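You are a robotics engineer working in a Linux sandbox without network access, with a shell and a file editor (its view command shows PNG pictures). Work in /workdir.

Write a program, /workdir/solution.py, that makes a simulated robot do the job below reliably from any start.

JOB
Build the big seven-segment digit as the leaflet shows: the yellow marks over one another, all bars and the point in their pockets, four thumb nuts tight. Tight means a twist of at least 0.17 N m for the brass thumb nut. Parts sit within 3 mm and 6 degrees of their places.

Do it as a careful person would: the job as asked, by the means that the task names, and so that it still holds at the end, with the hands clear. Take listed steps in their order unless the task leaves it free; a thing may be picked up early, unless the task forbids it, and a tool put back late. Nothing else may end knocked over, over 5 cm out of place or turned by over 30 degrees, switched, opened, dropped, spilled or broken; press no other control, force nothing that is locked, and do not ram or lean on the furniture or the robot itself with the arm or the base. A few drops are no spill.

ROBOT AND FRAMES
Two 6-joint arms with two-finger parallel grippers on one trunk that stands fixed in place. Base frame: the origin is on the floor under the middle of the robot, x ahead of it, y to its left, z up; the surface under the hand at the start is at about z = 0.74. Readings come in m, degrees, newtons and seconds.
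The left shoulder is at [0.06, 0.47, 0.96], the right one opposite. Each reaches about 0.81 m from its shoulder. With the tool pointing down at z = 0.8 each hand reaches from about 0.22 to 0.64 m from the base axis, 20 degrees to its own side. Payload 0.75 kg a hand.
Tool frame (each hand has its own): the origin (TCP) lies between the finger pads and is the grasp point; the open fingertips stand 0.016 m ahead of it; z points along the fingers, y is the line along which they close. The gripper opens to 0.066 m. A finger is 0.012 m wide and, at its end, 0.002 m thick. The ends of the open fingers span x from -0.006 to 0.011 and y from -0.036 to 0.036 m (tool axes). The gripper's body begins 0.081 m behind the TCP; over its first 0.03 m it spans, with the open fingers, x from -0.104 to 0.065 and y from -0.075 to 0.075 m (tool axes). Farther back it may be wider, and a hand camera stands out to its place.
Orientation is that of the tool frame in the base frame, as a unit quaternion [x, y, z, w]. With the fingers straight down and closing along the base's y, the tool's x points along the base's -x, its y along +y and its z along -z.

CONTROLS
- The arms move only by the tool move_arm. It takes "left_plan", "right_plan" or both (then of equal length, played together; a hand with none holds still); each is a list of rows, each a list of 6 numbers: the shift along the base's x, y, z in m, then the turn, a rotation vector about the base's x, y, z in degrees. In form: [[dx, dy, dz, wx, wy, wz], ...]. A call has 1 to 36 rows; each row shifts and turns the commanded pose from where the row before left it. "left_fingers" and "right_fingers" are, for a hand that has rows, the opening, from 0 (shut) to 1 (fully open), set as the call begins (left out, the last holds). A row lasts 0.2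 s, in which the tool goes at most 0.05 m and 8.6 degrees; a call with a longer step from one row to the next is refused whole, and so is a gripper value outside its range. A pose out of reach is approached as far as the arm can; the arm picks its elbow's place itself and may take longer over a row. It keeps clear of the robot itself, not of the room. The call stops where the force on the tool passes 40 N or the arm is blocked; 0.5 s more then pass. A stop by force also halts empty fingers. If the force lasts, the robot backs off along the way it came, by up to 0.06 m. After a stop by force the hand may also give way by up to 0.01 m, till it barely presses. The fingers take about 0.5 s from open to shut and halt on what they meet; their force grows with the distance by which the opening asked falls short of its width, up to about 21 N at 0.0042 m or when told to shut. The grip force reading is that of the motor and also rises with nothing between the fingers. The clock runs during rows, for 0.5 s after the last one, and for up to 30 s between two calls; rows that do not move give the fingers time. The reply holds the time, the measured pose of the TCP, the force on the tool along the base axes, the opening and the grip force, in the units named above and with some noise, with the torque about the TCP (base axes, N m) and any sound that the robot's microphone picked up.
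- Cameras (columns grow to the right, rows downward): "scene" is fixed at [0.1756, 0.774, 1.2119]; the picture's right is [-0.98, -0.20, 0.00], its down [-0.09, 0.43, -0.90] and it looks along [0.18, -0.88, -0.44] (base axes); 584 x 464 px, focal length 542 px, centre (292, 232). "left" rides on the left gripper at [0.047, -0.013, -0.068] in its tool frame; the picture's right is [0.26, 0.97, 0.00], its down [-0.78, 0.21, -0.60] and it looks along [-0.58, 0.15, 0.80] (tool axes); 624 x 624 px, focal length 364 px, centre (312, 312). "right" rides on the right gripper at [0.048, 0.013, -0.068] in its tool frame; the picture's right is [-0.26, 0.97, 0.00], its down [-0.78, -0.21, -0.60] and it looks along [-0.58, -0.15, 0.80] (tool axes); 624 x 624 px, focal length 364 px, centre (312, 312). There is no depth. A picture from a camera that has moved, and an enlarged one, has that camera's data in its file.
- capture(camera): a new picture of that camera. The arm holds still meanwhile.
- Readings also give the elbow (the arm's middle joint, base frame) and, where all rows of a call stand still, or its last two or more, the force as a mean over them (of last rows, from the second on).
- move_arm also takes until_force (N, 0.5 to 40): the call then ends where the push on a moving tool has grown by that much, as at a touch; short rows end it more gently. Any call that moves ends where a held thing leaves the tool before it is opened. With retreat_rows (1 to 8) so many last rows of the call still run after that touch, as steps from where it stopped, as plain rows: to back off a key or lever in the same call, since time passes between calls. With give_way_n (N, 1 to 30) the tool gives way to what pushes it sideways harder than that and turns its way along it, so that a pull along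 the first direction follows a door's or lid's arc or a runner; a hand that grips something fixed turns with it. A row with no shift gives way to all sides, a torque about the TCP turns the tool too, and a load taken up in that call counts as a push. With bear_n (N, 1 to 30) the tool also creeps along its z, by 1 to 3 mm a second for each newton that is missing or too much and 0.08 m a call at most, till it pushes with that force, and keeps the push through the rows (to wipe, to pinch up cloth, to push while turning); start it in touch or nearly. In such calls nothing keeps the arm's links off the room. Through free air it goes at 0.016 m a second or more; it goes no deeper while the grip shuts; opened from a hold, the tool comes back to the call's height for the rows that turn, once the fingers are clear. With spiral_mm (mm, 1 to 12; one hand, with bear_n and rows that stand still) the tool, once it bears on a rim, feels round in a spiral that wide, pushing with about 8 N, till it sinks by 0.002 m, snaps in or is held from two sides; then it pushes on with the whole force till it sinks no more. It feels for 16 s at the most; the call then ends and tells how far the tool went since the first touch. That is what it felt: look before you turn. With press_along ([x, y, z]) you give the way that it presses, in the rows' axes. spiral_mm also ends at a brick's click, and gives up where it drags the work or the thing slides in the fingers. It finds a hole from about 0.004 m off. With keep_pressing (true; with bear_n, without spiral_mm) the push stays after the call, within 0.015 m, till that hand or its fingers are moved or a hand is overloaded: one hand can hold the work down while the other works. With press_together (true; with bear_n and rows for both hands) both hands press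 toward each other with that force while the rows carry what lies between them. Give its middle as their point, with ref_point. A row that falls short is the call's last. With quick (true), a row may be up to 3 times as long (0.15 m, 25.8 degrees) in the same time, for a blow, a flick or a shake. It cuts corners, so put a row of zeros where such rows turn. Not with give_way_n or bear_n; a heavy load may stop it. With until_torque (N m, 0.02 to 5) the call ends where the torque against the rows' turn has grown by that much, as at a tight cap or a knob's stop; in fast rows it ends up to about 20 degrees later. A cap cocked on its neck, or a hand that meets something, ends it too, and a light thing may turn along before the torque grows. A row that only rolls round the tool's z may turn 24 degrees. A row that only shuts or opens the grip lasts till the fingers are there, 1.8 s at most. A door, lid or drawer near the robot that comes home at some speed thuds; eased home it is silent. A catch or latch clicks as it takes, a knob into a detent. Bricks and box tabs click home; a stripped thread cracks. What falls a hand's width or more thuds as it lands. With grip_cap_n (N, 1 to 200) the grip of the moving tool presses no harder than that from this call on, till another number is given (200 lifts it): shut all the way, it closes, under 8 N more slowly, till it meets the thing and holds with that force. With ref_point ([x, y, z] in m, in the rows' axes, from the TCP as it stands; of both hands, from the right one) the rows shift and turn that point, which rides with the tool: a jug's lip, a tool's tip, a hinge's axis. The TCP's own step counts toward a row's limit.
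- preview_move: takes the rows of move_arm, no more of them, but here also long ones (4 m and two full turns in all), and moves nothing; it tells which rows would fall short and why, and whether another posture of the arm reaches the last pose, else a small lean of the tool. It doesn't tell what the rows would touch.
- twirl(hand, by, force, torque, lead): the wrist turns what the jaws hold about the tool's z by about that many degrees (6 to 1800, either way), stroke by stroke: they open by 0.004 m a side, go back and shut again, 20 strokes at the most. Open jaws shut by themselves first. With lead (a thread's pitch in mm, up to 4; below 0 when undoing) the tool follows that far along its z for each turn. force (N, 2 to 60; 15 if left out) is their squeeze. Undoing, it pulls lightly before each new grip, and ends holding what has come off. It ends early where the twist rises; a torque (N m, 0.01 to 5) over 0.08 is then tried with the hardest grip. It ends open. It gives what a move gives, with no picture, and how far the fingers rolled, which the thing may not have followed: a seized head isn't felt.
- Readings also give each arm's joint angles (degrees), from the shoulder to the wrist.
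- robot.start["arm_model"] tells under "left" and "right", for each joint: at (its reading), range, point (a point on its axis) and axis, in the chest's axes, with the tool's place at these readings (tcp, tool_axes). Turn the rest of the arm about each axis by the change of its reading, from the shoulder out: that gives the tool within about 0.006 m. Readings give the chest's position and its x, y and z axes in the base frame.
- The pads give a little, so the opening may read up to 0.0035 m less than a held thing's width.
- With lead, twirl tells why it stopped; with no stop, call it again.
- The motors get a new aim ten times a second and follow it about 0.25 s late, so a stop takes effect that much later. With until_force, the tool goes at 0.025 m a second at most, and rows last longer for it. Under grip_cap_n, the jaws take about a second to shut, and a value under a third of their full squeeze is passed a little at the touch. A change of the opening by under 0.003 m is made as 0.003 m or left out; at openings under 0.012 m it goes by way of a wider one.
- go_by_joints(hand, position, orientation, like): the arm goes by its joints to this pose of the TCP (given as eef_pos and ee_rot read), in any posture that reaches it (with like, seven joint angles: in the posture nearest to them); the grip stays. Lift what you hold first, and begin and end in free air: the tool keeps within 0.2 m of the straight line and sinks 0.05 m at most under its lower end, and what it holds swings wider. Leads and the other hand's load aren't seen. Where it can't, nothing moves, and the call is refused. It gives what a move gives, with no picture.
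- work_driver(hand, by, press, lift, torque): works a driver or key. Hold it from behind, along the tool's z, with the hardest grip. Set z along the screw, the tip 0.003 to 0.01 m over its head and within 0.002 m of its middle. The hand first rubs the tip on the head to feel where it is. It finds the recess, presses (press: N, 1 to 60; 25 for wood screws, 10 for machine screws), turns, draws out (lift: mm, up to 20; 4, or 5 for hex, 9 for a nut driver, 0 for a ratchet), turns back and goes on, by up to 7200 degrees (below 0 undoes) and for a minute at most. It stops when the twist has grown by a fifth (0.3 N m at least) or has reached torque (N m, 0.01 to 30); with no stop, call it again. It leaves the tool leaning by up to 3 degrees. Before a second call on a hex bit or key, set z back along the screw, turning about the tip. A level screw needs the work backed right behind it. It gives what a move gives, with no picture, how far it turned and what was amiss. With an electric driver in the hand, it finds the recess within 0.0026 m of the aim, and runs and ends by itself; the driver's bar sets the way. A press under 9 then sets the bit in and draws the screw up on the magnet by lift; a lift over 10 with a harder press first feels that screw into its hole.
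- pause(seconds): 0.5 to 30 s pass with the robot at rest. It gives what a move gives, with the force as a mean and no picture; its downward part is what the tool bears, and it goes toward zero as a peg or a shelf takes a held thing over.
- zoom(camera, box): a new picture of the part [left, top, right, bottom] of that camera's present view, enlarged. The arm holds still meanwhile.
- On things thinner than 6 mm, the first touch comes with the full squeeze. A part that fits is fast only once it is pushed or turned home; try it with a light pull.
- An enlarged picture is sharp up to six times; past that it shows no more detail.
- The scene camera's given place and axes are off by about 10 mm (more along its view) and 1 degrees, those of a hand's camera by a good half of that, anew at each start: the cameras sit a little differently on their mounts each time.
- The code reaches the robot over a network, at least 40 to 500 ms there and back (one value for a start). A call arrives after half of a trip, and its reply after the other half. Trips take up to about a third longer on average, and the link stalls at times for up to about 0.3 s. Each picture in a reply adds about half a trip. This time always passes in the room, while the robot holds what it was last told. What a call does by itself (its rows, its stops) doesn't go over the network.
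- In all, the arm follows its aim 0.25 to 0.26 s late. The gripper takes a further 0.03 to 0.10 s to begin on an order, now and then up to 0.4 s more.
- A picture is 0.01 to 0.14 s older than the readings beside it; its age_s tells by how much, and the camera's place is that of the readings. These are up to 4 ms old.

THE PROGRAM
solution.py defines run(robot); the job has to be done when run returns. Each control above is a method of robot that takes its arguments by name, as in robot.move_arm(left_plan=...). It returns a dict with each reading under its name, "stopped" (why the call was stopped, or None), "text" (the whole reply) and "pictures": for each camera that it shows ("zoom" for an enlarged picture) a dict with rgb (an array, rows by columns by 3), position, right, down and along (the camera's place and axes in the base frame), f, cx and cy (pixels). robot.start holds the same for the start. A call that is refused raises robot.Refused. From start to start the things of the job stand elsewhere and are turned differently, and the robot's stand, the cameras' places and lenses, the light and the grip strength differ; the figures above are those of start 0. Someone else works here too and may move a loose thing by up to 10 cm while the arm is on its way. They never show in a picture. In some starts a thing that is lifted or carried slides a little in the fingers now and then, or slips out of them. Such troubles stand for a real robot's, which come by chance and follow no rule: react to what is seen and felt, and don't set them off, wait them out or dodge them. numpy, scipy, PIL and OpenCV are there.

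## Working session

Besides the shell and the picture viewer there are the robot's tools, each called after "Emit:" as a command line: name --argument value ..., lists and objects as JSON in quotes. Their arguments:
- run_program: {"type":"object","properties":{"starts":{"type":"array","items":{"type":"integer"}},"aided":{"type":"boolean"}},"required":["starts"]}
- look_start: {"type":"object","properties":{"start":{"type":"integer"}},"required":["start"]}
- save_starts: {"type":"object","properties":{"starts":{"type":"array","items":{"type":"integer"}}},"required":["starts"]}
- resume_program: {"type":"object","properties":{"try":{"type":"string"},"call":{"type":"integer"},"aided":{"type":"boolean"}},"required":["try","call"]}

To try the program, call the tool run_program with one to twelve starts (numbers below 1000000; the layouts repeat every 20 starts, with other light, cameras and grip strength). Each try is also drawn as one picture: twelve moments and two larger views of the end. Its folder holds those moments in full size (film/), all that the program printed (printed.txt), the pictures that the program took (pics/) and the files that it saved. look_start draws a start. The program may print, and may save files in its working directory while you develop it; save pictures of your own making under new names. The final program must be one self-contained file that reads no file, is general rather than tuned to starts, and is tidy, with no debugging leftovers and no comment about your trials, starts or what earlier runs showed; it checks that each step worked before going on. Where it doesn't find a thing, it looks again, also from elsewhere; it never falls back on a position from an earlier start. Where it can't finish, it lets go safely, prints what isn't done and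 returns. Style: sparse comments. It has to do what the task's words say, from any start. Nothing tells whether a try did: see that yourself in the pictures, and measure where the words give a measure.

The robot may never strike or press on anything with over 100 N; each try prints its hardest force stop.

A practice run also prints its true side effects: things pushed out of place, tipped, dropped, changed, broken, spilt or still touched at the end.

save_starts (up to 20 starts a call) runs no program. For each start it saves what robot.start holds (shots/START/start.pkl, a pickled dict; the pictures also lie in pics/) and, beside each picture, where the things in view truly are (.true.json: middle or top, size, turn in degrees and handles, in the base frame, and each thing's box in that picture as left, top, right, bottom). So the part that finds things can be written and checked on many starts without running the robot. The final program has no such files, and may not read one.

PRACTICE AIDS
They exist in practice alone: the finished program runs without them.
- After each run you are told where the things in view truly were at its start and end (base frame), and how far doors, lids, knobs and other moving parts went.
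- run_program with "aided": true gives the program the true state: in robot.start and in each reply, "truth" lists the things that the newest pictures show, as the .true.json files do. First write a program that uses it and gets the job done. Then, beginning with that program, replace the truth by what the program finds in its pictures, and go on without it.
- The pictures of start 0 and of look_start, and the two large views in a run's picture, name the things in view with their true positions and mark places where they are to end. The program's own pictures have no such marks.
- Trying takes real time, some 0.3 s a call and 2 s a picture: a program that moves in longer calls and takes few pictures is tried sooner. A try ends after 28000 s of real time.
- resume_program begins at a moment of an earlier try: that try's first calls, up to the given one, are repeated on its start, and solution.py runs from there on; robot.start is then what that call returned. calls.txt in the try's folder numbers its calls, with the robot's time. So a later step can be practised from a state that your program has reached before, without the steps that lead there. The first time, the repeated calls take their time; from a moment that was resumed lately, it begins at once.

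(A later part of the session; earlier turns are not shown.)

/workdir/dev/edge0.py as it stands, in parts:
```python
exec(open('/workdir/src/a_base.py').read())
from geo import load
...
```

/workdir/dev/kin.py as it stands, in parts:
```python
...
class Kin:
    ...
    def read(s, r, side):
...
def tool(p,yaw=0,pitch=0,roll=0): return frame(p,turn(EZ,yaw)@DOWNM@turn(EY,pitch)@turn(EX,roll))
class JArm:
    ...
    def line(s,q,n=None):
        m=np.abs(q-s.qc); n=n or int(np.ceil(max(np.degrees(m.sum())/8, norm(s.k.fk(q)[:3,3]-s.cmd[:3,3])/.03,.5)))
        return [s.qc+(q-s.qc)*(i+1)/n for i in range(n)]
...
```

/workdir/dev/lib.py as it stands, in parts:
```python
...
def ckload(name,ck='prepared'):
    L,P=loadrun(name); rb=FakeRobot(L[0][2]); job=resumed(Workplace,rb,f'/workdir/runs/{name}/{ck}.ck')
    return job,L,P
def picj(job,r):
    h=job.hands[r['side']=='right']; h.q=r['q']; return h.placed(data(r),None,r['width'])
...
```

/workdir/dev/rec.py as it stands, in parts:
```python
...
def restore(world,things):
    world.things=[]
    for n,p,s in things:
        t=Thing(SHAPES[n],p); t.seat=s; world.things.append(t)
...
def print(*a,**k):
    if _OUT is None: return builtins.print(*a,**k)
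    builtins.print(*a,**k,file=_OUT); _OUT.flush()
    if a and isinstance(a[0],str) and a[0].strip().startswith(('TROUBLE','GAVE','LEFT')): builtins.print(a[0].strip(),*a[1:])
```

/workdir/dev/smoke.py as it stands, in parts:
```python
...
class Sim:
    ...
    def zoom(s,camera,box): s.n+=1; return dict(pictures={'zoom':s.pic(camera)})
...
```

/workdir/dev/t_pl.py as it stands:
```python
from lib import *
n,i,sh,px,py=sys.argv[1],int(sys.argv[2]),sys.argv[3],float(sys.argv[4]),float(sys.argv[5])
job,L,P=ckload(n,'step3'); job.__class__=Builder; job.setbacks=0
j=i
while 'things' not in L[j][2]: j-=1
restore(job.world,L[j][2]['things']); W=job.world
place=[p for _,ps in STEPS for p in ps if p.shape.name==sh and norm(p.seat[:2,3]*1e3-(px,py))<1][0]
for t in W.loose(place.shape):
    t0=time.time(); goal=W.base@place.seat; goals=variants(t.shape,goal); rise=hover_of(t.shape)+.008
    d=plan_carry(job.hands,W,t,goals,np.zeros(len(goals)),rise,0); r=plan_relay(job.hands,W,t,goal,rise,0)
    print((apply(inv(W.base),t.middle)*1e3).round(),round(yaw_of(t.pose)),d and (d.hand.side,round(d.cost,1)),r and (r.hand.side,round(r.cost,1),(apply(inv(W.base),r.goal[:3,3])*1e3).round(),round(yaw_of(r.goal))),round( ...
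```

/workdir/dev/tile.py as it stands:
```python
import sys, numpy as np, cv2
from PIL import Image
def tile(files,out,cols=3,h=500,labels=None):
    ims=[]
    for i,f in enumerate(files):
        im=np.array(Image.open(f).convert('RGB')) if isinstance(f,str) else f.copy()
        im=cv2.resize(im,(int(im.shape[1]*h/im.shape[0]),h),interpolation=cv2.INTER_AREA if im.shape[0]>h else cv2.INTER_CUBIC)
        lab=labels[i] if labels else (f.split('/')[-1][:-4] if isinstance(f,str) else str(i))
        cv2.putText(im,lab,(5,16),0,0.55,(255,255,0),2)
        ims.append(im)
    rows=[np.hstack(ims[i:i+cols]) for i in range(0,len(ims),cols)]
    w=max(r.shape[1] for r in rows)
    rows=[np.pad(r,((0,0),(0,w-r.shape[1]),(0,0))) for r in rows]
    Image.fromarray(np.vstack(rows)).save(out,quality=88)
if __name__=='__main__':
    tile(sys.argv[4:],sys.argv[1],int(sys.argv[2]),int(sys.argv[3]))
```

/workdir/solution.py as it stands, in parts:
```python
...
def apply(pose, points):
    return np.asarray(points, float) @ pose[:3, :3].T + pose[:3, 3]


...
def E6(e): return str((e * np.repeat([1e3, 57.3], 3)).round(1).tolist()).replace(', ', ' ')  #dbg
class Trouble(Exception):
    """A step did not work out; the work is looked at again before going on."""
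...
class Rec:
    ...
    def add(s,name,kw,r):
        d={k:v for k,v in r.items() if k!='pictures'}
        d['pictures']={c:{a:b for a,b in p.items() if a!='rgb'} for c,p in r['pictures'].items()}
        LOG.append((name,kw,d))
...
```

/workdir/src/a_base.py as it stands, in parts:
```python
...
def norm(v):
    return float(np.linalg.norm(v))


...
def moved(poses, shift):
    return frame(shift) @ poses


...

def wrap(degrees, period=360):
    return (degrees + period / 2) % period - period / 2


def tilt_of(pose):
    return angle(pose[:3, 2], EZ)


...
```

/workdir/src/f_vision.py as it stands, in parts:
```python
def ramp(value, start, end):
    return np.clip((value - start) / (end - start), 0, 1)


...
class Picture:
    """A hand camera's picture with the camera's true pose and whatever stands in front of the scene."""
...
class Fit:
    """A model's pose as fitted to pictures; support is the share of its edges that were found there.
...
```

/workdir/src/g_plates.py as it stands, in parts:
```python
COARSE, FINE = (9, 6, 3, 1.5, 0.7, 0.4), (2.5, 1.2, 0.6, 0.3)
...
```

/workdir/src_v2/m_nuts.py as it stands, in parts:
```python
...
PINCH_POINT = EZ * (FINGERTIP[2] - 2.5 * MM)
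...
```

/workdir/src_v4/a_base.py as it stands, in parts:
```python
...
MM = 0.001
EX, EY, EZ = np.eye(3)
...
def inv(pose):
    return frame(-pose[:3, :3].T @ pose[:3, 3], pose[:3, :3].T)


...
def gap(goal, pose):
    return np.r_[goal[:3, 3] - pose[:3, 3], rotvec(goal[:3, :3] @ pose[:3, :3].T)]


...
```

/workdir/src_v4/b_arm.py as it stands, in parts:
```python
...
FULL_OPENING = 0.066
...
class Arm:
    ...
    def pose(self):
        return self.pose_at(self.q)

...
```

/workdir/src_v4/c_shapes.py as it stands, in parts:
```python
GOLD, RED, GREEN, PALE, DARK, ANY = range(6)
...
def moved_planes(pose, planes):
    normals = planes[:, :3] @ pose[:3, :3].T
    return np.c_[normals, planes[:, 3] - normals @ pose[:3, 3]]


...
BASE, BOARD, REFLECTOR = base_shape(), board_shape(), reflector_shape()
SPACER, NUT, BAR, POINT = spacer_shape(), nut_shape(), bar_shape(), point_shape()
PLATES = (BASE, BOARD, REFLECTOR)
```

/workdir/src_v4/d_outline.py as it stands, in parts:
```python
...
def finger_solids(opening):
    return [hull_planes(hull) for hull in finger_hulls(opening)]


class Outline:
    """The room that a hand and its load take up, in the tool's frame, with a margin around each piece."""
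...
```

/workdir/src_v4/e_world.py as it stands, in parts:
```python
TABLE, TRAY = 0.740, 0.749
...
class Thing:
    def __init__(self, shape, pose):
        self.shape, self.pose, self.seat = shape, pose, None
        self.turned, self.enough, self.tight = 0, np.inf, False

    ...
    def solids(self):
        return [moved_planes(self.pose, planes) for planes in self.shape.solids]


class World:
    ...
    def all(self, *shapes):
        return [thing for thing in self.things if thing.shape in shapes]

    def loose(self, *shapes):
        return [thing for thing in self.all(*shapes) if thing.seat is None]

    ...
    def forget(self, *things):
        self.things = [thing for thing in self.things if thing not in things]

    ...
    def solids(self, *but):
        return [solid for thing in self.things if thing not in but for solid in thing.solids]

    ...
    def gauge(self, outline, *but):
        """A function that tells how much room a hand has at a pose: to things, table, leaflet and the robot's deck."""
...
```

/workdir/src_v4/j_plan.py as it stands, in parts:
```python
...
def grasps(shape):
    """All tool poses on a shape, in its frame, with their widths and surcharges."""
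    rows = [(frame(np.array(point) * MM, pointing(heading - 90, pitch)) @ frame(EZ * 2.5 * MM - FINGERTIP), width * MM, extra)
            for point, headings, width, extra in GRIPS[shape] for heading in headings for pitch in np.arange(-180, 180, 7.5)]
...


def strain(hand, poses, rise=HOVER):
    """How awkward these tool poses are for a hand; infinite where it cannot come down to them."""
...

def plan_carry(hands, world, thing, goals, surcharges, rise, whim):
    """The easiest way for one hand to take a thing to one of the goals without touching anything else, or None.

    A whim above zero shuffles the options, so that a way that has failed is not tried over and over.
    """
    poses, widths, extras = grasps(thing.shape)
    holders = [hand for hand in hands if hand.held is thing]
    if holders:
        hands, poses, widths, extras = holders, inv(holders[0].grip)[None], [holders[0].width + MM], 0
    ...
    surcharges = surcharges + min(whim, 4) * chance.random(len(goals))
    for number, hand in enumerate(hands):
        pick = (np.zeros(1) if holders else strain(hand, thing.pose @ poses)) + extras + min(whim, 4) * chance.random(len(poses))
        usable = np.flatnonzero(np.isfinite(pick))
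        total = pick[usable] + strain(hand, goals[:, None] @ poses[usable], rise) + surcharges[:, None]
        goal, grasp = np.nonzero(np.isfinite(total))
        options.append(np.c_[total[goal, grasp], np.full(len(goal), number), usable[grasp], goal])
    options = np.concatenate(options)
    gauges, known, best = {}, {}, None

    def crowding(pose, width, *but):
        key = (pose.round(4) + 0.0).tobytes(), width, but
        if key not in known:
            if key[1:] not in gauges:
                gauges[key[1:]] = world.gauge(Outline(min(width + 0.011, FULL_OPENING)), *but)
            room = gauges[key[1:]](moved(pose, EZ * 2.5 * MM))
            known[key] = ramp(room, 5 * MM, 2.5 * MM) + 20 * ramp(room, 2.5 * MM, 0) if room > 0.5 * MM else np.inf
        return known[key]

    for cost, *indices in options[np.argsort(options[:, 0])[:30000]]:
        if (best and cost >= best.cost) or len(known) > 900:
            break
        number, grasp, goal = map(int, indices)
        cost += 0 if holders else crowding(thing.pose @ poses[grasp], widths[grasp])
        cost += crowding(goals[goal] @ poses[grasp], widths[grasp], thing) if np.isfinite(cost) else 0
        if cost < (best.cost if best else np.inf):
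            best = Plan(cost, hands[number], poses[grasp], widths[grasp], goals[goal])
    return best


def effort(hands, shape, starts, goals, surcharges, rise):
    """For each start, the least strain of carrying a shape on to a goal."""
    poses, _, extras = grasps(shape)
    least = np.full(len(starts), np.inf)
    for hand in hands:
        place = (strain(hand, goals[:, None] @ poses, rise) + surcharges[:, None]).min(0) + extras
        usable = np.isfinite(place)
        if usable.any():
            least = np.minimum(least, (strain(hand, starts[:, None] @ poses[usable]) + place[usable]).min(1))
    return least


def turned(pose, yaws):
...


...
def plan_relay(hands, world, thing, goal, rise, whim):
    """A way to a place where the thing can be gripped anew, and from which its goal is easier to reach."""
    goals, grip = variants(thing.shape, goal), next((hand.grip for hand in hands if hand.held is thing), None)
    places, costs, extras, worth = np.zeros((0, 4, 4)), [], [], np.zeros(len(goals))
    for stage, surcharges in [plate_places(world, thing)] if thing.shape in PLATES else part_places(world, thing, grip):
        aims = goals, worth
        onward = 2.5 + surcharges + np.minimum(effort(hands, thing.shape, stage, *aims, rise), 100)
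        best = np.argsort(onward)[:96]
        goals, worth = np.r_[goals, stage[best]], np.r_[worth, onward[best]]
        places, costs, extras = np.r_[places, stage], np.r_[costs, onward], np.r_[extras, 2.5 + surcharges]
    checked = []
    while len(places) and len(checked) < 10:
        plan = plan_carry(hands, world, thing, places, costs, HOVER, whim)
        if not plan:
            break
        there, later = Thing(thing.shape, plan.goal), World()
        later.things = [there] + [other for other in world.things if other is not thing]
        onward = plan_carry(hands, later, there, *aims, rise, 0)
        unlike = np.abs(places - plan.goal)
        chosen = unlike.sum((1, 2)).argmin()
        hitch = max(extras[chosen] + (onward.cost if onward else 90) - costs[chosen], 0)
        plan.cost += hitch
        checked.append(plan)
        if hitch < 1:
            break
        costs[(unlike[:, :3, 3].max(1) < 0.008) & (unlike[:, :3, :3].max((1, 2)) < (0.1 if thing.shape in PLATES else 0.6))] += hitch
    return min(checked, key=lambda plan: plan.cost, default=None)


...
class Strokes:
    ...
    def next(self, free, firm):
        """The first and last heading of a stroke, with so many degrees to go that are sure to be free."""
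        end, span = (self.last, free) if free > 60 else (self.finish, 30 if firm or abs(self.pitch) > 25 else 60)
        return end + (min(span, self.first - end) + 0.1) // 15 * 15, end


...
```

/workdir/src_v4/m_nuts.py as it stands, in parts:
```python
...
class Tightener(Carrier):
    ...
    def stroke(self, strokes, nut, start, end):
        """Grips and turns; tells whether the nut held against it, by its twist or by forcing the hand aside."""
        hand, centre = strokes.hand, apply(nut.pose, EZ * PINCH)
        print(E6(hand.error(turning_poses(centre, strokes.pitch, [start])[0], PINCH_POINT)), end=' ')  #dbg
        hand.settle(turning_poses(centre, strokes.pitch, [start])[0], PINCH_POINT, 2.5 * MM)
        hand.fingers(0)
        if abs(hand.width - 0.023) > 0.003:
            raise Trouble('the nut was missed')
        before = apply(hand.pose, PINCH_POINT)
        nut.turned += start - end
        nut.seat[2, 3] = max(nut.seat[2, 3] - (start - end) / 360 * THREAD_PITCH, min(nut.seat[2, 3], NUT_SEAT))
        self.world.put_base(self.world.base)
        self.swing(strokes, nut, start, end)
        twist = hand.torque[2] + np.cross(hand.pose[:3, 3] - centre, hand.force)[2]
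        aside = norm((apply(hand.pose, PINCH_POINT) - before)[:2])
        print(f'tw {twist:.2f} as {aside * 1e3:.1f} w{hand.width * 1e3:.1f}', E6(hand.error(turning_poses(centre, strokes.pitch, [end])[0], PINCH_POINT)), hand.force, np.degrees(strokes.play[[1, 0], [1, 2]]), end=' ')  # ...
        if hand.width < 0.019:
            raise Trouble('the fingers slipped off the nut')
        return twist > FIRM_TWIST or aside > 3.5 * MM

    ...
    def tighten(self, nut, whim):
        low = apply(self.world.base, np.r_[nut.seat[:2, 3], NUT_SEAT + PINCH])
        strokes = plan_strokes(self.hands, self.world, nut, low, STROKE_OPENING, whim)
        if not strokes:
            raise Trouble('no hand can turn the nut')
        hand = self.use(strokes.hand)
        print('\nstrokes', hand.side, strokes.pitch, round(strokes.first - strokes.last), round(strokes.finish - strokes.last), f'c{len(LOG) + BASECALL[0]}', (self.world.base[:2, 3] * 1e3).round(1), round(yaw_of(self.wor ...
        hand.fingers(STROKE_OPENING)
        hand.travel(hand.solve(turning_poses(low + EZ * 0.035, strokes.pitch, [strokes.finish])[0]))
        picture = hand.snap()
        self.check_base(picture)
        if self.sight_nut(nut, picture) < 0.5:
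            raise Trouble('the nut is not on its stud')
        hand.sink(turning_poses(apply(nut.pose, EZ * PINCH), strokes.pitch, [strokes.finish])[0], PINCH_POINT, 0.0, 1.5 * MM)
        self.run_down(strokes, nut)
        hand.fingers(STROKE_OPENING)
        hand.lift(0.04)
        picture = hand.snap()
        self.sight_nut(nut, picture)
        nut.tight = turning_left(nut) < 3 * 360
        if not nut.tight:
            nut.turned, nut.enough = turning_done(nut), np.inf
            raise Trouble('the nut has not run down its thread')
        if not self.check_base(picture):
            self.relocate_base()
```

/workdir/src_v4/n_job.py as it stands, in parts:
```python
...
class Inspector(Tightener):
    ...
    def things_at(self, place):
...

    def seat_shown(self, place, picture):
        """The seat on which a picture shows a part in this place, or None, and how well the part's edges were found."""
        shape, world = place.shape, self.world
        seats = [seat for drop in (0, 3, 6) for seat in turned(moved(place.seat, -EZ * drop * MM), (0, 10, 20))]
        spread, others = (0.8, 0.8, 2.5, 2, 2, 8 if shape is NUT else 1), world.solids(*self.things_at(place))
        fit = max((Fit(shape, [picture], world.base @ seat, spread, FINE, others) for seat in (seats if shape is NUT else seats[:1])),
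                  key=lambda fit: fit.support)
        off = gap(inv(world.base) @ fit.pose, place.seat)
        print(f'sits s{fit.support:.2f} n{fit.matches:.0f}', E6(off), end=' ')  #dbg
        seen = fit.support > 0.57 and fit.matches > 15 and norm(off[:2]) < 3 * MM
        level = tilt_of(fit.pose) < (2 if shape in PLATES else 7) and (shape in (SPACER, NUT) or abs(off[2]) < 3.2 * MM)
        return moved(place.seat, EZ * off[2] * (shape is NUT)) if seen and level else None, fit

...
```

```bash
cd /workdir && cat > dev/t_gn.py <<'E'
from lib import *
import re
A=[]
for n in sys.argv[1:]:
    job,L,P=ckload(n,'step5'); job.__class__=Builder
    t=open(f'../runs/{n}/out.txt').read()
    ends=[int(x) for x in re.findall(r'\n(?:nut \[.*?\]|review) c(\d+)',t)][1:5]
    o=[]
    for e in ends:
        idx=[i for i in range(e-45,e) if L[i][0]=='capture' and 'file' in L[i][2]][-4:-1]
        for i in idx:
            r=L[i][2]; p=picj(job,r); restore(job.world,r['things']); W=job.world
            nuts=[x for x in W.all(NUT) if x.seat is not None and norm(x.middle-p.tool[:3,3])<.06]
            if not nuts: continue
            nut=nuts[0]; g=moved(nut.pose,EZ*(TRAY+.055-nut.pose[2,3])); z=[]
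            for gl in (.001,1):
                f=max((Fit(NUT,[p],x,(1,1,2,.3,.3,8),FINE,W.solids(nut),glow=gl) for x in turned(g,(0,10,20))),key=lambda f:f.support)
                z.append((f.pose[2,3]-TRAY)*1e3)
            o.append('%.1f>%.1f'%tuple(z)); A.append(z)
        o.append('|')
    print(n[-3:],*o)
print(np.mean(A,0),np.std(A,0))
E
cd dev && python3 t_gn.py $(cd ../runs; ls -d 037_*)
```

```text
503 54.0>54.3 54.2>54.4 | 54.2>54.4 53.7>54.6 | | |
504 54.1>54.7 53.9>54.3 53.8>54.5 | 53.8>54.5 54.3>54.6 | 53.8>54.1 54.0>54.1 54.0>54.2 | 55.0>55.4 55.1>55.1 55.0>55.2 |
506 54.5>54.5 54.4>54.5 54.6>54.7 | 54.6>54.7 54.5>54.7 | | 54.5>54.9 54.6>55.2 54.3>54.9 |
507 54.9>55.2 54.7>55.0 54.7>55.0 | 54.7>55.0 54.8>55.0 | 55.1>55.5 | 55.2>55.5 54.8>55.1 54.8>55.1 |
509 54.4>54.6 54.2>54.4 54.1>54.4 | 54.1>54.4 54.3>54.4 | 55.4>55.6 55.4>55.6 55.2>55.5 | 56.1>56.0 55.7>55.6 56.0>56.1 |
511 55.2>55.5 55.1>55.5 54.8>55.4 | 54.8>54.9 54.6>54.7 54.5>54.6 | 55.0>55.2 54.7>54.7 55.2>55.0 | 54.8>55.0 54.7>54.9 54.6>54.8 |
512 55.3>55.6 54.8>55.2 54.7>54.9 | 54.7>54.9 54.5>54.7 | 54.8>55.1 54.8>55.1 54.7>55.1 | 55.0>55.4 54.9>55.2 54.8>55.0 |
513 55.2>55.3 54.9>55.0 54.9>55.1 | 55.8>56.1 55.2>55.5 55.2>55.5 | 56.0>56.0 55.8>56.0 56.1>56.1 | 55.7>56.1 55.7>56.0 55.7>56.2 |
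514 54.3>54.7 54.5>54.8 54.3>54.6 | 54.3>54.6 54.6>55.0 | 54.6>54.8 54.4>54.5 54.4>54.6 | 55.5>55.7 55.6>55.7 55.7>55.9 |
516 54.2>54.4 54.4>54.5 54.5>54.6 | 54.5>54.6 54.8>54.8 | 54.9>55.1 54.4>54.6 54.1>54.4 | 55.0>55.0 55.1>55.0 55.2>55.2 |
517 54.7>54.7 54.8>54.8 54.7>54.7 | 54.7>54.7 54.8>54.9 | 54.2>54.6 53.9>54.3 54.1>54.5 | 55.5>55.7 |
518 54.7>55.2 54.8>55.2 55.0>55.2 | 54.1>54.1 54.1>54.1 54.0>54.2 | 54.9>55.3 54.7>54.8 54.6>54.8 | 55.0>55.1 54.7>54.7 54.8>54.8 |
[54.75 54.98] [0.53 0.5 ]
```

```bash
cd /workdir && python3 - <<'E'
p='src/n_job.py'; s=open(p).read()
old=s[s.index("        seats = [seat for drop"):s.index("        off = gap(inv(world.base)")]
new='''        seats = [seat for drop in (0, 3, 6) for seat in turned(moved(place.seat, -EZ * drop * MM), (0, 10, 20))]
        spread, others = (0.8, 0.8, 2.5, 2, 2, 8 if shape is NUT else 1), world.solids(*self.things_at(place))
        fit = max((Fit(shape, [picture], world.base @ seat, spread, FINE, others, glow=1 if shape.paint == RED else 0.1)
                   for seat in (seats if shape is NUT else seats[:1])), key=lambda fit: fit.support)
'''
s=s.replace(old,new)
s=s.replace("""        level = tilt_of(fit.pose) < (2 if shape in PLATES else 7) and (shape in (SPACER, NUT) or abs(off[2]) < 3.2 * MM)
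""","""        tilt, height = (2, 3.2 * MM) if shape in PLATES else (7, 4.5 * MM if shape.paint == RED else np.inf)
        level = tilt_of(fit.pose) < tilt and abs(off[2]) < height
""")
open(p,'w').write(s)
p='src/j_plan.py'; s=open(p).read()
s=s.replace("(self.finish, 30 if firm or abs(self.pitch) > 25 else 60)","(self.finish, 30 if firm or free < -150 or abs(self.pitch) > 25 else 60)")
open(p,'w').write(s)
p='src/m_nuts.py'; s=open(p).read()
s=s.replace("if hand.width < 0.019:","if hand.width < 0.012:")
open(p,'w').write(s)
E
cd dev; python3 t_pl.py 037_start511 430 bar 28 28;  python3 t_pl.py 037_start518 549 bar 28 28; grep -n -A3 "^bar \[28.0, 28" ../runs/037_start51[18]/out.txt | cut -c1-420
```

```text
[ -92. -338.   10.] 90 None ('right', np.float64(92.6), array([ -40., -292.,   -1.]), 60) 0.6
[  13. -339.   10.] 90 None ('right', np.float64(92.5), array([  -0., -292.,   -1.]), 90) 0.6
[ -46. -353.   10.] 2 None ('right', np.float64(92.6), array([ -40., -292.,   -1.]), 0) 0.6
[  -0. -132.   10.] 120 ('left', np.float64(24.5)) ('right', np.float64(26.9), array([  -0., -132.,   -1.]), 120) 0.8
[ -95. -366.   10.] 152 None ('right', np.float64(92.6), array([ -40., -252.,   -1.]), -30) 0.6
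[ -38. -340.   10.] 90 None ('right', np.float64(92.5), array([ -40., -292.,   -1.]), -30) 0.6
[  14. -340.   11.] 91 None ('right', np.float64(92.6), array([  -0., -292.,   -1.]), 90) 0.6
[  -0. -133.   11.] 120 ('left', np.float64(20.2)) ('right', np.float64(25.1), array([  -0., -132.,   -1.]), 120) 0.7
../runs/037_start511/out.txt:27:bar [28.0, 28.0] c402 right relay 27.1 tilt 0 0,0 pick s0.98 [0.4 -0.1 -0.4 0.5 -0.9 0.1] err [-0.2 0.3 -0.3 -0.1 0.1 -0.0] w13.0/24
../runs/037_start511/out.txt-28-  grip s0.90 n45 [0.4 -0.5 0.4 1.4 -0.5 0.2] in [0.4 0.4 -0.3 -0.0 -0.2 0.0]  grip s0.94 n48 [-0.0 -0.2 0.2 0.6 -0.1 -0.4] off [0.3 0.3 -0.1 -0.4 0.3 -0.3] 
../runs/037_start511/out.txt:29:bar [28.0, 28.0] c430 left final 21.9 tilt 0 30,30 pick s0.94 [-0.3 0.3 -1.1 0.5 -0.3 -0.5] err [0.8 -0.5 -0.3 -0.0 -0.1 0.1] w13.0/24
../runs/037_start511/out.txt-30-  grip s0.78 n48 [-2.7 0.1 -1.6 2.1 -0.8 1.8] base s0.93 n136 [-0.2 0.6 0.1 0.1 -0.0 -0.0] [-1.8 -1.1,0.7][-1.9 -0.9,0.6][-1.5 -0.7,0.1][-1.3 -1.0,1.2][-0.3 -1.8,2.2][-1.3 -0.8,0.1][-1.5 -1.0,1.4][-0.7 -1.1,-0.1]
../runs/037_start511/out.txt-31-  again  grip s0.83 n50 [0.0 0.0 0.0 0.3 0.5 -0.5] base s0.95 n140 [-0.6 -0.5 0.2 0.0 -0.0 -0.0] [0.5 -1.7,0.3][-1.7 -0.9,-0.4][-1.8 -1.2,0.7][-1.2 -1.4,-0.3][-1.7 -0.7,0.5][-0.9 -1.2,0.8][-1.1 -1.4,-0.6][-1.8 -1.1,1.6]
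../runs/037_start511/out.txt-32-  again  grip s0.84 n50 [-0.1 0.1 0.1 -0.3 -0.1 -0.3] base s0.93 n139 [0.0 0.5 -0.0 0.0 0.0 0.1] [-0.5 -1.7,2.1][-2.0 -2.0,0.8][-0.5 -2.2,1.3][-1.9 -1.2,1.7][-0.2 -1.9,1.4][-0.7 -0.9,1.7][-1.9 -1.9,1.6][-0.6 -2.0,1.7]
--
../runs/037_start511/out.txt:36:bar [28.0, 28.0] c621 left final 0.6 tilt 0 8,8 pick s0.96 [0.0 -0.8 0.2 -0.9 0.3 -0.3] err [0.2 0.6 0.9 0.3 -0.4 -0.2] w13.0/24
../runs/037_start511/out.txt-37-  grip s0.84 n36 [-0.6 0.7 0.0 -0.6 -0.3 -0.1] base s0.91 n102 [0.3 -0.2 0.2 -0.0 -0.1 0.1] |in [0.5 -0.1 -0.5 0.0 -0.5 -0.3]  grip s0.82 n34 [0.0 0.3 0.0 -0.5 -0.1 0.3] off [0.5 0.1 -0.5 0.4 -0.6 0.0] sits s0.74 n50 [-1.0 1.6 -1.9 4.1 1.9 -0.1] 
../runs/037_start511/out.txt-38-bar [28.0, -28.0] c651 right final 1.1 tilt 0 22,23 pick s1.00 [-0.3 -0.1 0.4 0.8 0.4 0.1] err [-0.9 -0.8 -0.2 0.1 0.1 0.1] w13.0/24
../runs/037_start511/out.txt-39-  grip s0.78 n41 [1.9 -0.1 -0.4 0.8 -0.1 0.2] base s0.87 n163 [0.3 0.1 -0.0 -0.1 0.0 -0.1] |in [-0.8 -0.1 -0.9 -0.1 -0.8 0.4]  grip s0.78 n40 [-0.1 0.1 -0.5 -0.0 0.6 0.1] off [-0.6 -0.1 -1.4 -0.1 -0.2 0.5] sits s0.85 n59 [0.4 0.5 1.5 -0.6 1.9 -0.3] 
--
../runs/037_start518/out.txt:28:bar [28.0, 28.0] c523 right relay 25.2 tilt 0 0,0 pick s0.99 [0.3 -0.0 -0.0 0.2 -0.7 0.0] err [-0.3 0.2 0.7 0.2 -0.2 -0.1] w13.0/25
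../runs/037_start518/out.txt-29-  grip s0.90 n53 [1.0 -0.2 0.6 -0.2 -0.9 0.4] in [0.1 1.1 -0.6 0.5 -0.5 0.1]  grip s0.94 n56 [-0.0 -0.0 0.1 0.1 -0.1 0.1] off [0.1 1.0 -0.4 0.4 -0.4 0.2] 
../runs/037_start518/out.txt:30:bar [28.0, 28.0] c549 left final 17.4 tilt 0 30,30 pick s0.95 [-0.1 -0.2 -0.7 0.4 -0.2 -0.5] err [1.6 -1.1 2.6 -0.5 -0.3 -1.2] w13.0/25
../runs/037_start518/out.txt-31-  grip s0.80 n50 [-1.3 -0.1 -1.9 -0.7 0.6 1.0] base s0.95 n147 [0.4 0.4 -0.6 -0.0 -0.1 -0.0] |~~~~in [-0.0 0.7 -6.1 -0.4 -0.2 -0.4]  grip s0.83 n42 [-0.1 0.2 -0.2 -0.2 -0.3 -1.0] off [0.1 0.5 -6.4 -0.1 0.2 -1.4] 
../runs/037_start518/out.txt-32-  again  grip s0.85 n53 [0.2 -0.3 0.0 0.2 0.3 0.9] base s0.96 n143 [-0.2 -0.4 0.0 0.0 -0.0 0.3] |~~~~in [-0.2 -0.1 -6.3 -0.7 -0.0 -0.6]  grip s0.80 n42 [-0.0 0.1 -0.2 -0.1 -0.2 -0.7] off [-0.1 -0.3 -6.5 -0.5 0.2 -1.2] 
../runs/037_start518/out.txt-33-  again  grip s0.83 n52 [0.0 -0.3 0.3 0.4 0.3 1.1] base s0.94 n142 [-0.1 0.3 0.1 -0.0 0.0 -0.1] [-0.1 -1.7,1.3]|~~~~in [-0.1 0.1 -6.4 -0.3 0.1 -0.1]  grip s0.81 n44 [-0.0 0.2 -0.2 -0.2 -0.3 -1.1] off [0.0 -0.2 -6.6 0.1 0.4 -1.2] 
--
../runs/037_start518/out.txt:37:bar [28.0, 28.0] c671 left final 0.6 tilt 0 7,8 pick s0.94 [0.1 -0.3 -0.0 -0.2 0.2 0.2] err [-0.3 0.1 0.8 -0.1 -0.4 -0.5] w13.0/25
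../runs/037_start518/out.txt-38-  grip s0.93 n51 [-0.4 -0.1 0.3 0.1 -0.4 -0.3] base s0.90 n137 [0.2 0.2 -0.0 -0.0 -0.1 0.1] |in [-0.1 0.8 -0.3 0.1 0.3 0.1]  grip s0.80 n45 [0.3 0.1 -0.6 -0.4 -0.3 0.3] off [-0.3 0.9 -0.9 0.5 -0.0 0.4] sits s0.74 n52 [1.7 -1.7 1.9 -2.1 -1.5 -0.8] 
../runs/037_start518/out.txt-39-bar [28.0, -28.0] c705 right final 1.1 tilt 0 22,23 pick s0.97 [0.1 0.4 -0.1 -0.7 -0.1 0.2] err [-0.2 -0.3 -0.3 -0.2 -0.1 -0.9] w13.0/25
../runs/037_start518/out.txt-40-  grip s0.92 n49 [1.0 -0.0 1.5 -0.6 0.4 0.3] base s0.91 n159 [0.8 -0.5 0.6 -0.1 0.2 -0.3] |in [0.1 -0.1 -1.0 0.9 0.1 0.6]  grip s0.91 n50 [0.2 -0.4 -0.1 0.8 0.9 0.8] off [-0.1 -0.5 -1.2 -0.1 0.9 1.1] sits s0.84 n58 [0.6 -0.1 0.8 -0.9 0.3 -0.7] 
```

```bash
cd /workdir && python3 - <<'E'
p='src/j_plan.py'; s=open(p).read()
s=s.replace('''def plan_carry(hands''','''class Crowding:
    """Tells how hemmed in the hand is at a pose, opened from a width; infinite where it would touch something."""

    def __init__(self, world, *but):
        self.gauge = functools.lru_cache(None)(lambda width: world.gauge(Outline(min(width + 0.011, FULL_OPENING)), *but))
        self.known = {}

    def __call__(self, pose, width):
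        key = (pose.round(4) + 0.0).tobytes(), width
        if key not in self.known:
            room = self.gauge(width)(moved(pose, EZ * 2.5 * MM))
            self.known[key] = ramp(room, 5 * MM, 2.5 * MM) + 20 * ramp(room, 2.5 * MM, 0) if room > 0.5 * MM else np.inf
        return self.known[key]


def plan_carry(hands''',1)
old=s[s.index("    gauges, known, best = {}"):s.index("        if cost < (best.cost if best")]
new='''    at_start, at_goal, best = Crowding(world), Crowding(world, thing), None
    for cost, *indices in options[np.argsort(options[:, 0])[:30000]]:
        if (best and cost >= best.cost) or len(at_start.known) + len(at_goal.known) > 900:
            break
        number, grasp, goal = map(int, indices)
        cost += 0 if holders else at_start(thing.pose @ poses[grasp], widths[grasp])
        cost += at_goal(goals[goal] @ poses[grasp], widths[grasp]) if np.isfinite(cost) else 0
'''
s=s.replace(old,new)
old=s[s.index("def effort("):s.index("        usable = np.isfinite(place)")]
new='''def effort(hands, world, thing, starts, goals, surcharges, rise):
    """For each start, the least strain of carrying a thing on to a goal; a bar's first two goals are in its pocket."""
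    poses, widths, extras = grasps(thing.shape)
    least, tools, crowding = np.full(len(starts), np.inf), goals[:, None] @ poses, Crowding(world, thing)
    for hand in hands:
        costs = strain(hand, tools, rise) + surcharges[:, None]
        for goal, grasp in np.argwhere(np.isfinite(costs[:2])) if thing.shape is BAR else ():
            costs[goal, grasp] += crowding(tools[goal, grasp], widths[grasp])
        place = costs.min(0) + extras
'''
s=s.replace(old,new)
s=s.replace("effort(hands, thing.shape, stage, *aims, rise)","effort(hands, world, thing, stage, *aims, rise)")
open(p,'w').write(s)
E
cd dev; python3 t_pl.py 037_start511 430 bar 28 28;  python3 t_pl.py 037_start518 549 bar 28 28
```

```text
[ -92. -338.   10.] 90 None ('right', np.float64(102.6), array([ -40., -292.,   -1.]), 120) 0.2
[  13. -339.   10.] 90 None ('right', np.float64(102.5), array([  -0., -292.,   -1.]), 180) 0.2
[ -46. -353.   10.] 2 None ('right', np.float64(102.6), array([ -40., -292.,   -1.]), 120) 0.2
[  -0. -132.   10.] 120 ('left', np.float64(24.5)) ('left', np.float64(15.7), array([ -0., 132.,  -1.]), 180) 0.4
[ -95. -366.   10.] 152 None ('right', np.float64(92.7), array([ -40., -172.,   -1.]), -60) 0.3
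[ -38. -340.   10.] 90 None ('right', np.float64(92.7), array([ -40., -172.,   -1.]), -60) 0.3
[  14. -340.   11.] 91 None ('right', np.float64(92.7), array([ -40., -172.,   -1.]), 120) 0.3
[  -0. -133.   11.] 120 ('left', np.float64(20.2)) ('left', np.float64(11.3), array([ -0., 132.,  -1.]), 180) 0.8
```

```bash
cd /workdir/dev; python3 t_pl.py 037_start511 402 bar 28 28;  python3 t_pl.py 037_start518 523 bar 28 28; sed -n 33,36p ../runs/037_start511/out.txt | cut -c1-300
```

```text
[  98. -273.   10.] 34 None ('right', np.float64(27.1), array([  -0., -132.,   -1.]), 120) 0.5
[ -92. -338.   10.] 90 None ('right', np.float64(27.1), array([  -0., -132.,   -1.]), 120) 0.6
[  13. -339.   10.] 90 None ('right', np.float64(27.1), array([  -0., -132.,   -1.]), 120) 0.6
[ -46. -353.   10.] 2 None ('right', np.float64(27.1), array([  -0., -132.,   -1.]), 120) 0.5
[ -95. -366.   10.] 152 None ('right', np.float64(25.3), array([  -0., -132.,   -1.]), 120) 0.6
[ -94. -308.   10.] 6 None ('right', np.float64(25.2), array([  -0., -132.,   -1.]), 120) 0.6
[ -38. -340.   10.] 90 None ('right', np.float64(25.3), array([  -0., -132.,   -1.]), 120) 0.6
[  14. -340.   11.] 91 None ('right', np.float64(25.3), array([  -0., -132.,   -1.]), 120) 0.7
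  again
TROUBLE the bar does not go down c602 
  grip s0.88 n53 [-0.3 0.3 0.2 -0.2 -0.2 -1.4] in [-0.1 0.5 -1.1 -0.0 -0.0 -0.4]  grip s0.82 n49 [0.5 -0.0 -0.8 -0.8 0.9 -0.0] off [-0.0 -0.3 -1.6 -0.9 0.7 -0.9] base s0.85 n376 [-0.1 -0.3 -0.2 0.1 -0.1 -0.0] 
bar [28.0, 28.0] c621 left final 0.6 tilt 0 8,8 pick s0.96 [0.0 -0.8 0.2 -0.9 0.3 -0.3] err [0.2 0.6 0.9 0.3 -0.4 -0.2] w13.0/24
```

```bash
cd /workdir && python3 - <<'E'
p='src/m_nuts.py'; s=open(p).read()
s=s.replace("""        aside = norm((apply(hand.pose, PINCH_POINT) - before)[:2])
""","""        aside = norm((apply(hand.pose, PINCH_POINT) - before)[:2])
        nut.twist = max(nut.twist, twist)
""")
s=s.replace("""            raise Trouble('the nut has not run down its thread')
""","""            raise Trouble('the nut has not run down its thread')
        print(f'A nut is down after {nut.turned / 360:.1f} turns of the fingers, with a twist of up to {nut.twist:.2f} N m.')
""")
open(p,'w').write(s)
p='src/e_world.py'; s=open(p).read()
s=s.replace("self.turned, self.enough, self.tight = 0, np.inf, False","self.turned, self.enough, self.twist, self.tight = 0, np.inf, 0.0, False")
open(p,'w').write(s)
E
cat > dev/final.sh <<'E'
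#!/bin/bash
cd /workdir
cat src/*.py | grep -v '#dbg$' > solution.py
python3 dev/lint.py solution.py
E
chmod +x dev/final.sh
cat > dev/lint.py <<'E'
import ast,sys,builtins,collections,re
src=open(sys.argv[1]).read(); T=ast.parse(src); compile(src,'s','exec')
load=collections.Counter(); attr=collections.Counter(); store=set(); astore=set()
for n in ast.walk(T):
    if isinstance(n,ast.Name): (load.update([n.id]) if isinstance(n.ctx,ast.Load) else store.add(n.id))
    if isinstance(n,ast.Attribute): (attr.update([n.attr]) if isinstance(n.ctx,ast.Load) else astore.add(n.attr))
    if isinstance(n,(ast.FunctionDef,ast.ClassDef)): store.add(n.name)
    if isinstance(n,ast.arg): store.add(n.arg)
    if isinstance(n,ast.alias): store.add(n.asname or n.name)
    if isinstance(n,ast.ExceptHandler) and n.name: store.add(n.name)
print('undefined',[k for k in load if k not in store and not hasattr(builtins,k)])
print('unused',[k for k in store if not load[k] and not attr[k] and not k.startswith('_')])
print('unused attrs',[k for k in astore if not attr[k]])
for f in ast.walk(T):
    if isinstance(f,ast.FunctionDef):
        l={n.id for n in ast.walk(f) if isinstance(n,ast.Name) and isinstance(n.ctx,ast.Load)}
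        s={n.id for n in ast.walk(f) if isinstance(n,ast.Name) and isinstance(n.ctx,ast.Store)}|{a.arg for a in f.args.args}
        u=[k for k in s-l if k not in('_','self')]
        if u: print('unused local',f.name,u)
print('lines',src.count('\n'),'long',[(i+1,len(l)) for i,l in enumerate(src.split('\n')) if len(l)>135])
print('prints',len(re.findall(r'print\(',src)),'dbg',re.findall(r'LOG|note\(|E6|checkpoint|truth|open\(',src))
print('blank runs',[src[:m.start()].count('\n') for m in re.finditer(r'\n\n\n\n',src)],[src[:m.start()].count('\n') for m in re.finditer(r'[^\n]\n\n?(class|def) ',src) if not src[:m.start()+1].split('\n')[-1].startswith('@')])
E
dev/final.sh
```

```text
undefined []
unused ['wrap']
unused attrs []
lines 2052 long [(987, 136), (1032, 137), (1044, 140), (1533, 140)]
prints 3 dbg []
blank runs [] []
```

```bash
cd /workdir && python3 - <<'E'
p='src/a_base.py'; s=open(p).read()
s=s.replace('''def wrap(degrees, period=360):
    return (degrees + period / 2) % period - period / 2


''','')
open(p,'w').write(s)
E
dev/final.sh; awk 'length>130{print NR": "$0}' solution.py; cat dev/smoke.py
```

```text
undefined []
unused []
unused attrs []
lines 2048 long [(983, 136), (1028, 137), (1040, 140), (1529, 140)]
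prints 3 dbg []
blank runs [] []
855:         streak = cv2.line(np.zeros((size, size), np.uint8), *[(size // 2 + side * end).round().astype(int) for side in (1, -1)], 1)
983:         if fit and fit.support > 0.55 and fit.cover > (0.3 if fit.shape is SPACER and fit.support > 0.65 else 0.5) and fit.matches > 25:
1028:         picture = Picture(data, self.gains, tool @ self.mount, [moved_planes(tool, planes) for planes in finger_solids(round(width, 4))])
1040:             data = self.robot.zoom(camera=self.side, box=np.r_[pixel - half, pixel + half].round().astype(int).tolist())['pictures']['zoom']
1337:         costs[(unlike[:, :3, 3].max(1) < 0.008) & (unlike[:, :3, :3].max((1, 2)) < (0.1 if thing.shape in PLATES else 0.6))] += hitch
1470:                 self.world.things = [Thing(shape, pose) for shape, pose in plates.items()] + self.world.loose(SPACER, NUT, BAR, POINT)
1529:         others = world.solids(*[thing for thing in world.all(*PLATES, SPACER) if thing.seat is not None and plate.shape is not BASE], plate)
1855:         return [thing for thing in self.world.all(place.shape) if place.shape in PLATES or norm((thing.middle - spot)[:2]) < 0.012]
exec(open("lib.py").read())
import random
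name=sys.argv[1]; random.seed(int(sys.argv[2])); RATE=float(sys.argv[3])
L,P=loadrun(name)
class Sim:
    class Refused(Exception): pass
    def __init__(s,start):
        s.start=start; s.width={'left':.066,'right':.066}; s.n=0; s.rows=0; s.twist=0
        for p in start['pictures'].values(): p.setdefault('rgb',np.zeros((624,624,3),'u1'))
    def reply(s):
        r=dict(stopped=None,pictures={}); s.n+=1
        for h in job.hands:
            sd=h.side; q=s.q[sd]; T=h.forward(q)
            r.update({sd+'_joint angles':np.insert(np.degrees(q),2,0).round(1),sd+'_eef_pos':T[:3,3],sd+'_ee_rot':Rotation.from_matrix(T[:3,:3]).as_quat(),sd+'_gripper_width':s.width[sd],sd+'_grasp_force':15,sd+'_force':[0,0,0],sd+'_torque':[0,0,s.twist]})
        return r
    def go_by_joints(s,**k): return s.reply()
    def move_arm(s,**k):
        sd='left' if 'left_plan' in k else 'right'; h=job.hands[sd=='right']
        plan=np.array(k[sd+'_plan']); s.rows+=len(plan)
        assert np.linalg.norm(plan[:,:3],axis=1).max()<=.05 and np.linalg.norm(plan[:,3:],axis=1).max()<=8.6,plan
        c=h.solve(moved(h.aim,h.shift))+h.offset
        assert np.isfinite(c).all()
        q=s.q[sd]; want=c+h.sag(c); d=want-q
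        s.q[sd]=q+np.sign(d)*np.maximum(np.abs(d)-PLAY,0)
        if sd+'_fingers' in k:
            w=k[sd+'_fingers']*.066
            if w==0:
                tip=apply(h.pose,FINGERTIP); t=min(job.world.things,key=lambda t:norm(t.middle-tip)+(.03 if t.shape in PLATES else 0)+(t.shape is BASE))
                w=s.expect
            s.width[sd]=w
        r=s.reply()
        if h.held and random.random()<RATE: r['stopped']='the held thing left the tool'; s.width[sd]=0; r[sd+'_gripper_width']=0
        elif random.random()<RATE/3: r['stopped']='force'
        return r
    def pic(s,camera):
        h=job.hands[camera=='right']; C=h.forward(s.q[camera])@h.nominal_mount
        return dict(rgb=np.zeros((8,8,3),'u1').repeat(78,0).repeat(78,1),f=364,cx=312,cy=312,position=C[:3,3],right=C[:3,0],down=C[:3,1],along=C[:3,2])
    def capture(s,camera): s.n+=1; return dict(pictures={camera:s.pic(camera)})
    def zoom(s,camera,box): s.n+=1; return dict(pictures={'zoom':s.pic(camera)})
sim=Sim(L[0][2]); job=resumed(Builder,sim,f'/workdir/runs/{name}/step0.ck'); sim.q={h.side:h.q for h in job.hands}
TRUE=[(t.shape,t.pose.copy()) for t in job.world.things]
class Fit:
    def __init__(s,shape,pictures,guess,*a,**k):
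        s.shape,s.pose,s.support,s.matches=shape,guess.copy(),(.9 if random.random()>RATE*3 else .3),100
def observe(self,picture,groups=GROUPS):
    for shapes in groups:
        for t in self.world.loose(*shapes):
            if in_view(picture,t,.5) and not any(h.held is t for h in self.hands): self.world.forget(t); self.world.things.append(Thing(t.shape,t.pose))
        for sh in shapes:
            if len(self.world.loose(sh))<self.missing(sh):
                c=[p for s_,p in TRUE if s_ is sh and all(norm(p[:3,3]-t.pose[:3,3])>.01 for t in self.world.loose(sh))]
                if c: self.world.things.append(Thing(sh,random.choice(c)))
Workplace.observe=observe
Workplace.plate_in=lambda self,p,shape: self.world.all(shape)[0].pose if self.world.all(shape) else None
_pick=Carrier.pick
def pick(self,thing,plan,e): sim.expect=plan.width-MM; return _pick(self,thing,plan,e)
Carrier.pick=pick
_stroke=Tightener.stroke
def stroke(self,st,nut,a,b): sim.expect=.023; sim.twist=.3 if nut.turned>2100 else 0; return _stroke(self,st,nut,a,b)
Tightener.stroke=stroke
_seat=Inspector.seat_shown
def seat_shown(self,place,p):
    seat,fit=_seat(self,place,p)
    return (seat if self.occupant(place) else None),fit
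Inspector.seat_shown=seat_shown
Builder.prepare=lambda self: None
checkpoint=lambda *a: None
import io; buf=io.StringIO()
def print(*a,**k):
    builtins.print(*a,**k,file=buf)
    if a and isinstance(a[0],str) and a[0].strip().startswith(('TROUBLE','GAVE','LEFT','strokes','firm')): builtins.print(a[0].strip(),*a[1:],sim.n,sim.rows)
try: job.build()
except Trouble as e: print('GAVE',e)
job.finish()
print('LEFT',[n for n,ps in STEPS if not all(job.done(p) for p in ps)])
open('/tmp/smoke.txt','w').write(buf.getvalue())
```

```bash
cd /workdir && python3 - <<'E'
def rep(p,a,b):
    s=open(p).read(); assert a in s,(p,a); open(p,'w').write(s.replace(a,b))
rep('src/h_parts.py',"""        streak = cv2.line(np.zeros((size, size), np.uint8), *[(size // 2 + side * end).round().astype(int) for side in (1, -1)], 1)
""","""        ends = [(size // 2 + side * end).round().astype(int) for side in (1, -1)]
        streak = cv2.line(np.zeros((size, size), np.uint8), *ends, 1)
""")
rep('src/h_parts.py',"""        if fit and fit.support > 0.55 and fit.cover > (0.3 if fit.shape is SPACER and fit.support > 0.65 else 0.5) and fit.matches > 25:
""","""        covers = fit and fit.cover > (0.3 if fit.shape is SPACER and fit.support > 0.65 else 0.5)
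        if covers and fit.support > 0.55 and fit.matches > 25:
""")
rep('src/i_hand.py',"""        picture = Picture(data, self.gains, tool @ self.mount, [moved_planes(tool, planes) for planes in finger_solids(round(width, 4))])
""","""        fingers = [moved_planes(tool, planes) for planes in finger_solids(round(width, 4))]
        picture = Picture(data, self.gains, tool @ self.mount, fingers)
""")
rep('src/i_hand.py',"""            data = self.robot.zoom(camera=self.side, box=np.r_[pixel - half, pixel + half].round().astype(int).tolist())['pictures']['zoom']
""","""            part = np.r_[pixel - half, pixel + half].round().astype(int).tolist()
            data = self.robot.zoom(camera=self.side, box=part)['pictures']['zoom']
""")
rep('src/j_plan.py',"""        costs[(unlike[:, :3, 3].max(1) < 0.008) & (unlike[:, :3, :3].max((1, 2)) < (0.1 if thing.shape in PLATES else 0.6))] += hitch
""","""        turned_alike = unlike[:, :3, :3].max((1, 2)) < (0.1 if thing.shape in PLATES else 0.6)
        costs[turned_alike & (unlike[:, :3, 3].max(1) < 0.008)] += hitch
""")
rep('src/k_sight.py',"""                self.world.things = [Thing(shape, pose) for shape, pose in plates.items()] + self.world.loose(SPACER, NUT, BAR, POINT)
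""","""                self.world.forget(*self.world.all(*PLATES))
                self.world.things += [Thing(shape, pose) for shape, pose in plates.items()]
""")
rep('src/k_sight.py',"""        others = world.solids(*[thing for thing in world.all(*PLATES, SPACER) if thing.seat is not None and plate.shape is not BASE], plate)
""","""        beneath = [thing for thing in world.all(*PLATES, SPACER) if thing.seat is not None and plate.shape is not BASE]
        others = world.solids(*beneath, plate)
""")
rep('src/n_job.py',"""        return [thing for thing in self.world.all(place.shape) if place.shape in PLATES or norm((thing.middle - spot)[:2]) < 0.012]
""","""        reach = np.inf if place.shape in PLATES else 0.012
        return [thing for thing in self.world.all(place.shape) if norm((thing.middle - spot)[:2]) < reach]
""")
E
dev/final.sh; cd dev; (timeout 500 python3 smoke.py 032_start210 1 0 | tail -12) & (timeout 500 python3 smoke.py 032_start210 2 0.004 | tail -22 | cut -c1-150); wait
```

```text
undefined []
unused []
unused attrs []
lines 2056 long []
prints 3 dbg []
blank runs [] []
strokes right -45.0 38 8 c56 [544.2 -77.8] 0.5 607 3433
firm 3 852 5459
strokes right -37.5 90 38 c56 [544.2 -77.8] 0.5 912 5890
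firm 3 1030 7308
strokes right 0.0 300 142 c56 [544.2 -77.8] 0.5 1063 7555
firm 3 1135 8372
strokes right 0.0 300 142 c56 [544.2 -77.8] 0.5 1169 8644
firm 3 1242 9446
LEFT [] 1250 9523
TROUBLE the left arm stopped (the held thing left the tool) c56  243 1522
strokes right -45.0 38 8 c56 [544.2 -77.8] 0.5 639 3734
firm 3 884 5760
strokes right -37.5 90 38 c56 [544.2 -77.8] 0.5 944 6175
firm 3 1062 7612
strokes right 0.0 300 142 c56 [544.2 -77.8] 0.5 1094 7857
TROUBLE the right arm stopped (force) c56  1113 8136
strokes right 0.0 300 142 c56 [544.2 -77.8] 0.5 1120 8164
TROUBLE the right arm stopped (force) c56  1165 8688
strokes right 0.0 300 142 c56 [544.2 -77.8] 0.5 1172 8723
firm 3 1194 8822
strokes right 0.0 300 142 c56 [544.2 -77.8] 0.5 1228 9094
firm 3 1301 9896
LEFT [] 1312 9981
```

```bash
cd /workdir && rm -rf src_v5 && cp -r src src_v5 && dev/final.sh && cp solution.py solution_v5.py
```

```text
undefined []
unused []
unused attrs []
lines 2056 long []
prints 3 dbg []
blank runs [] []
```

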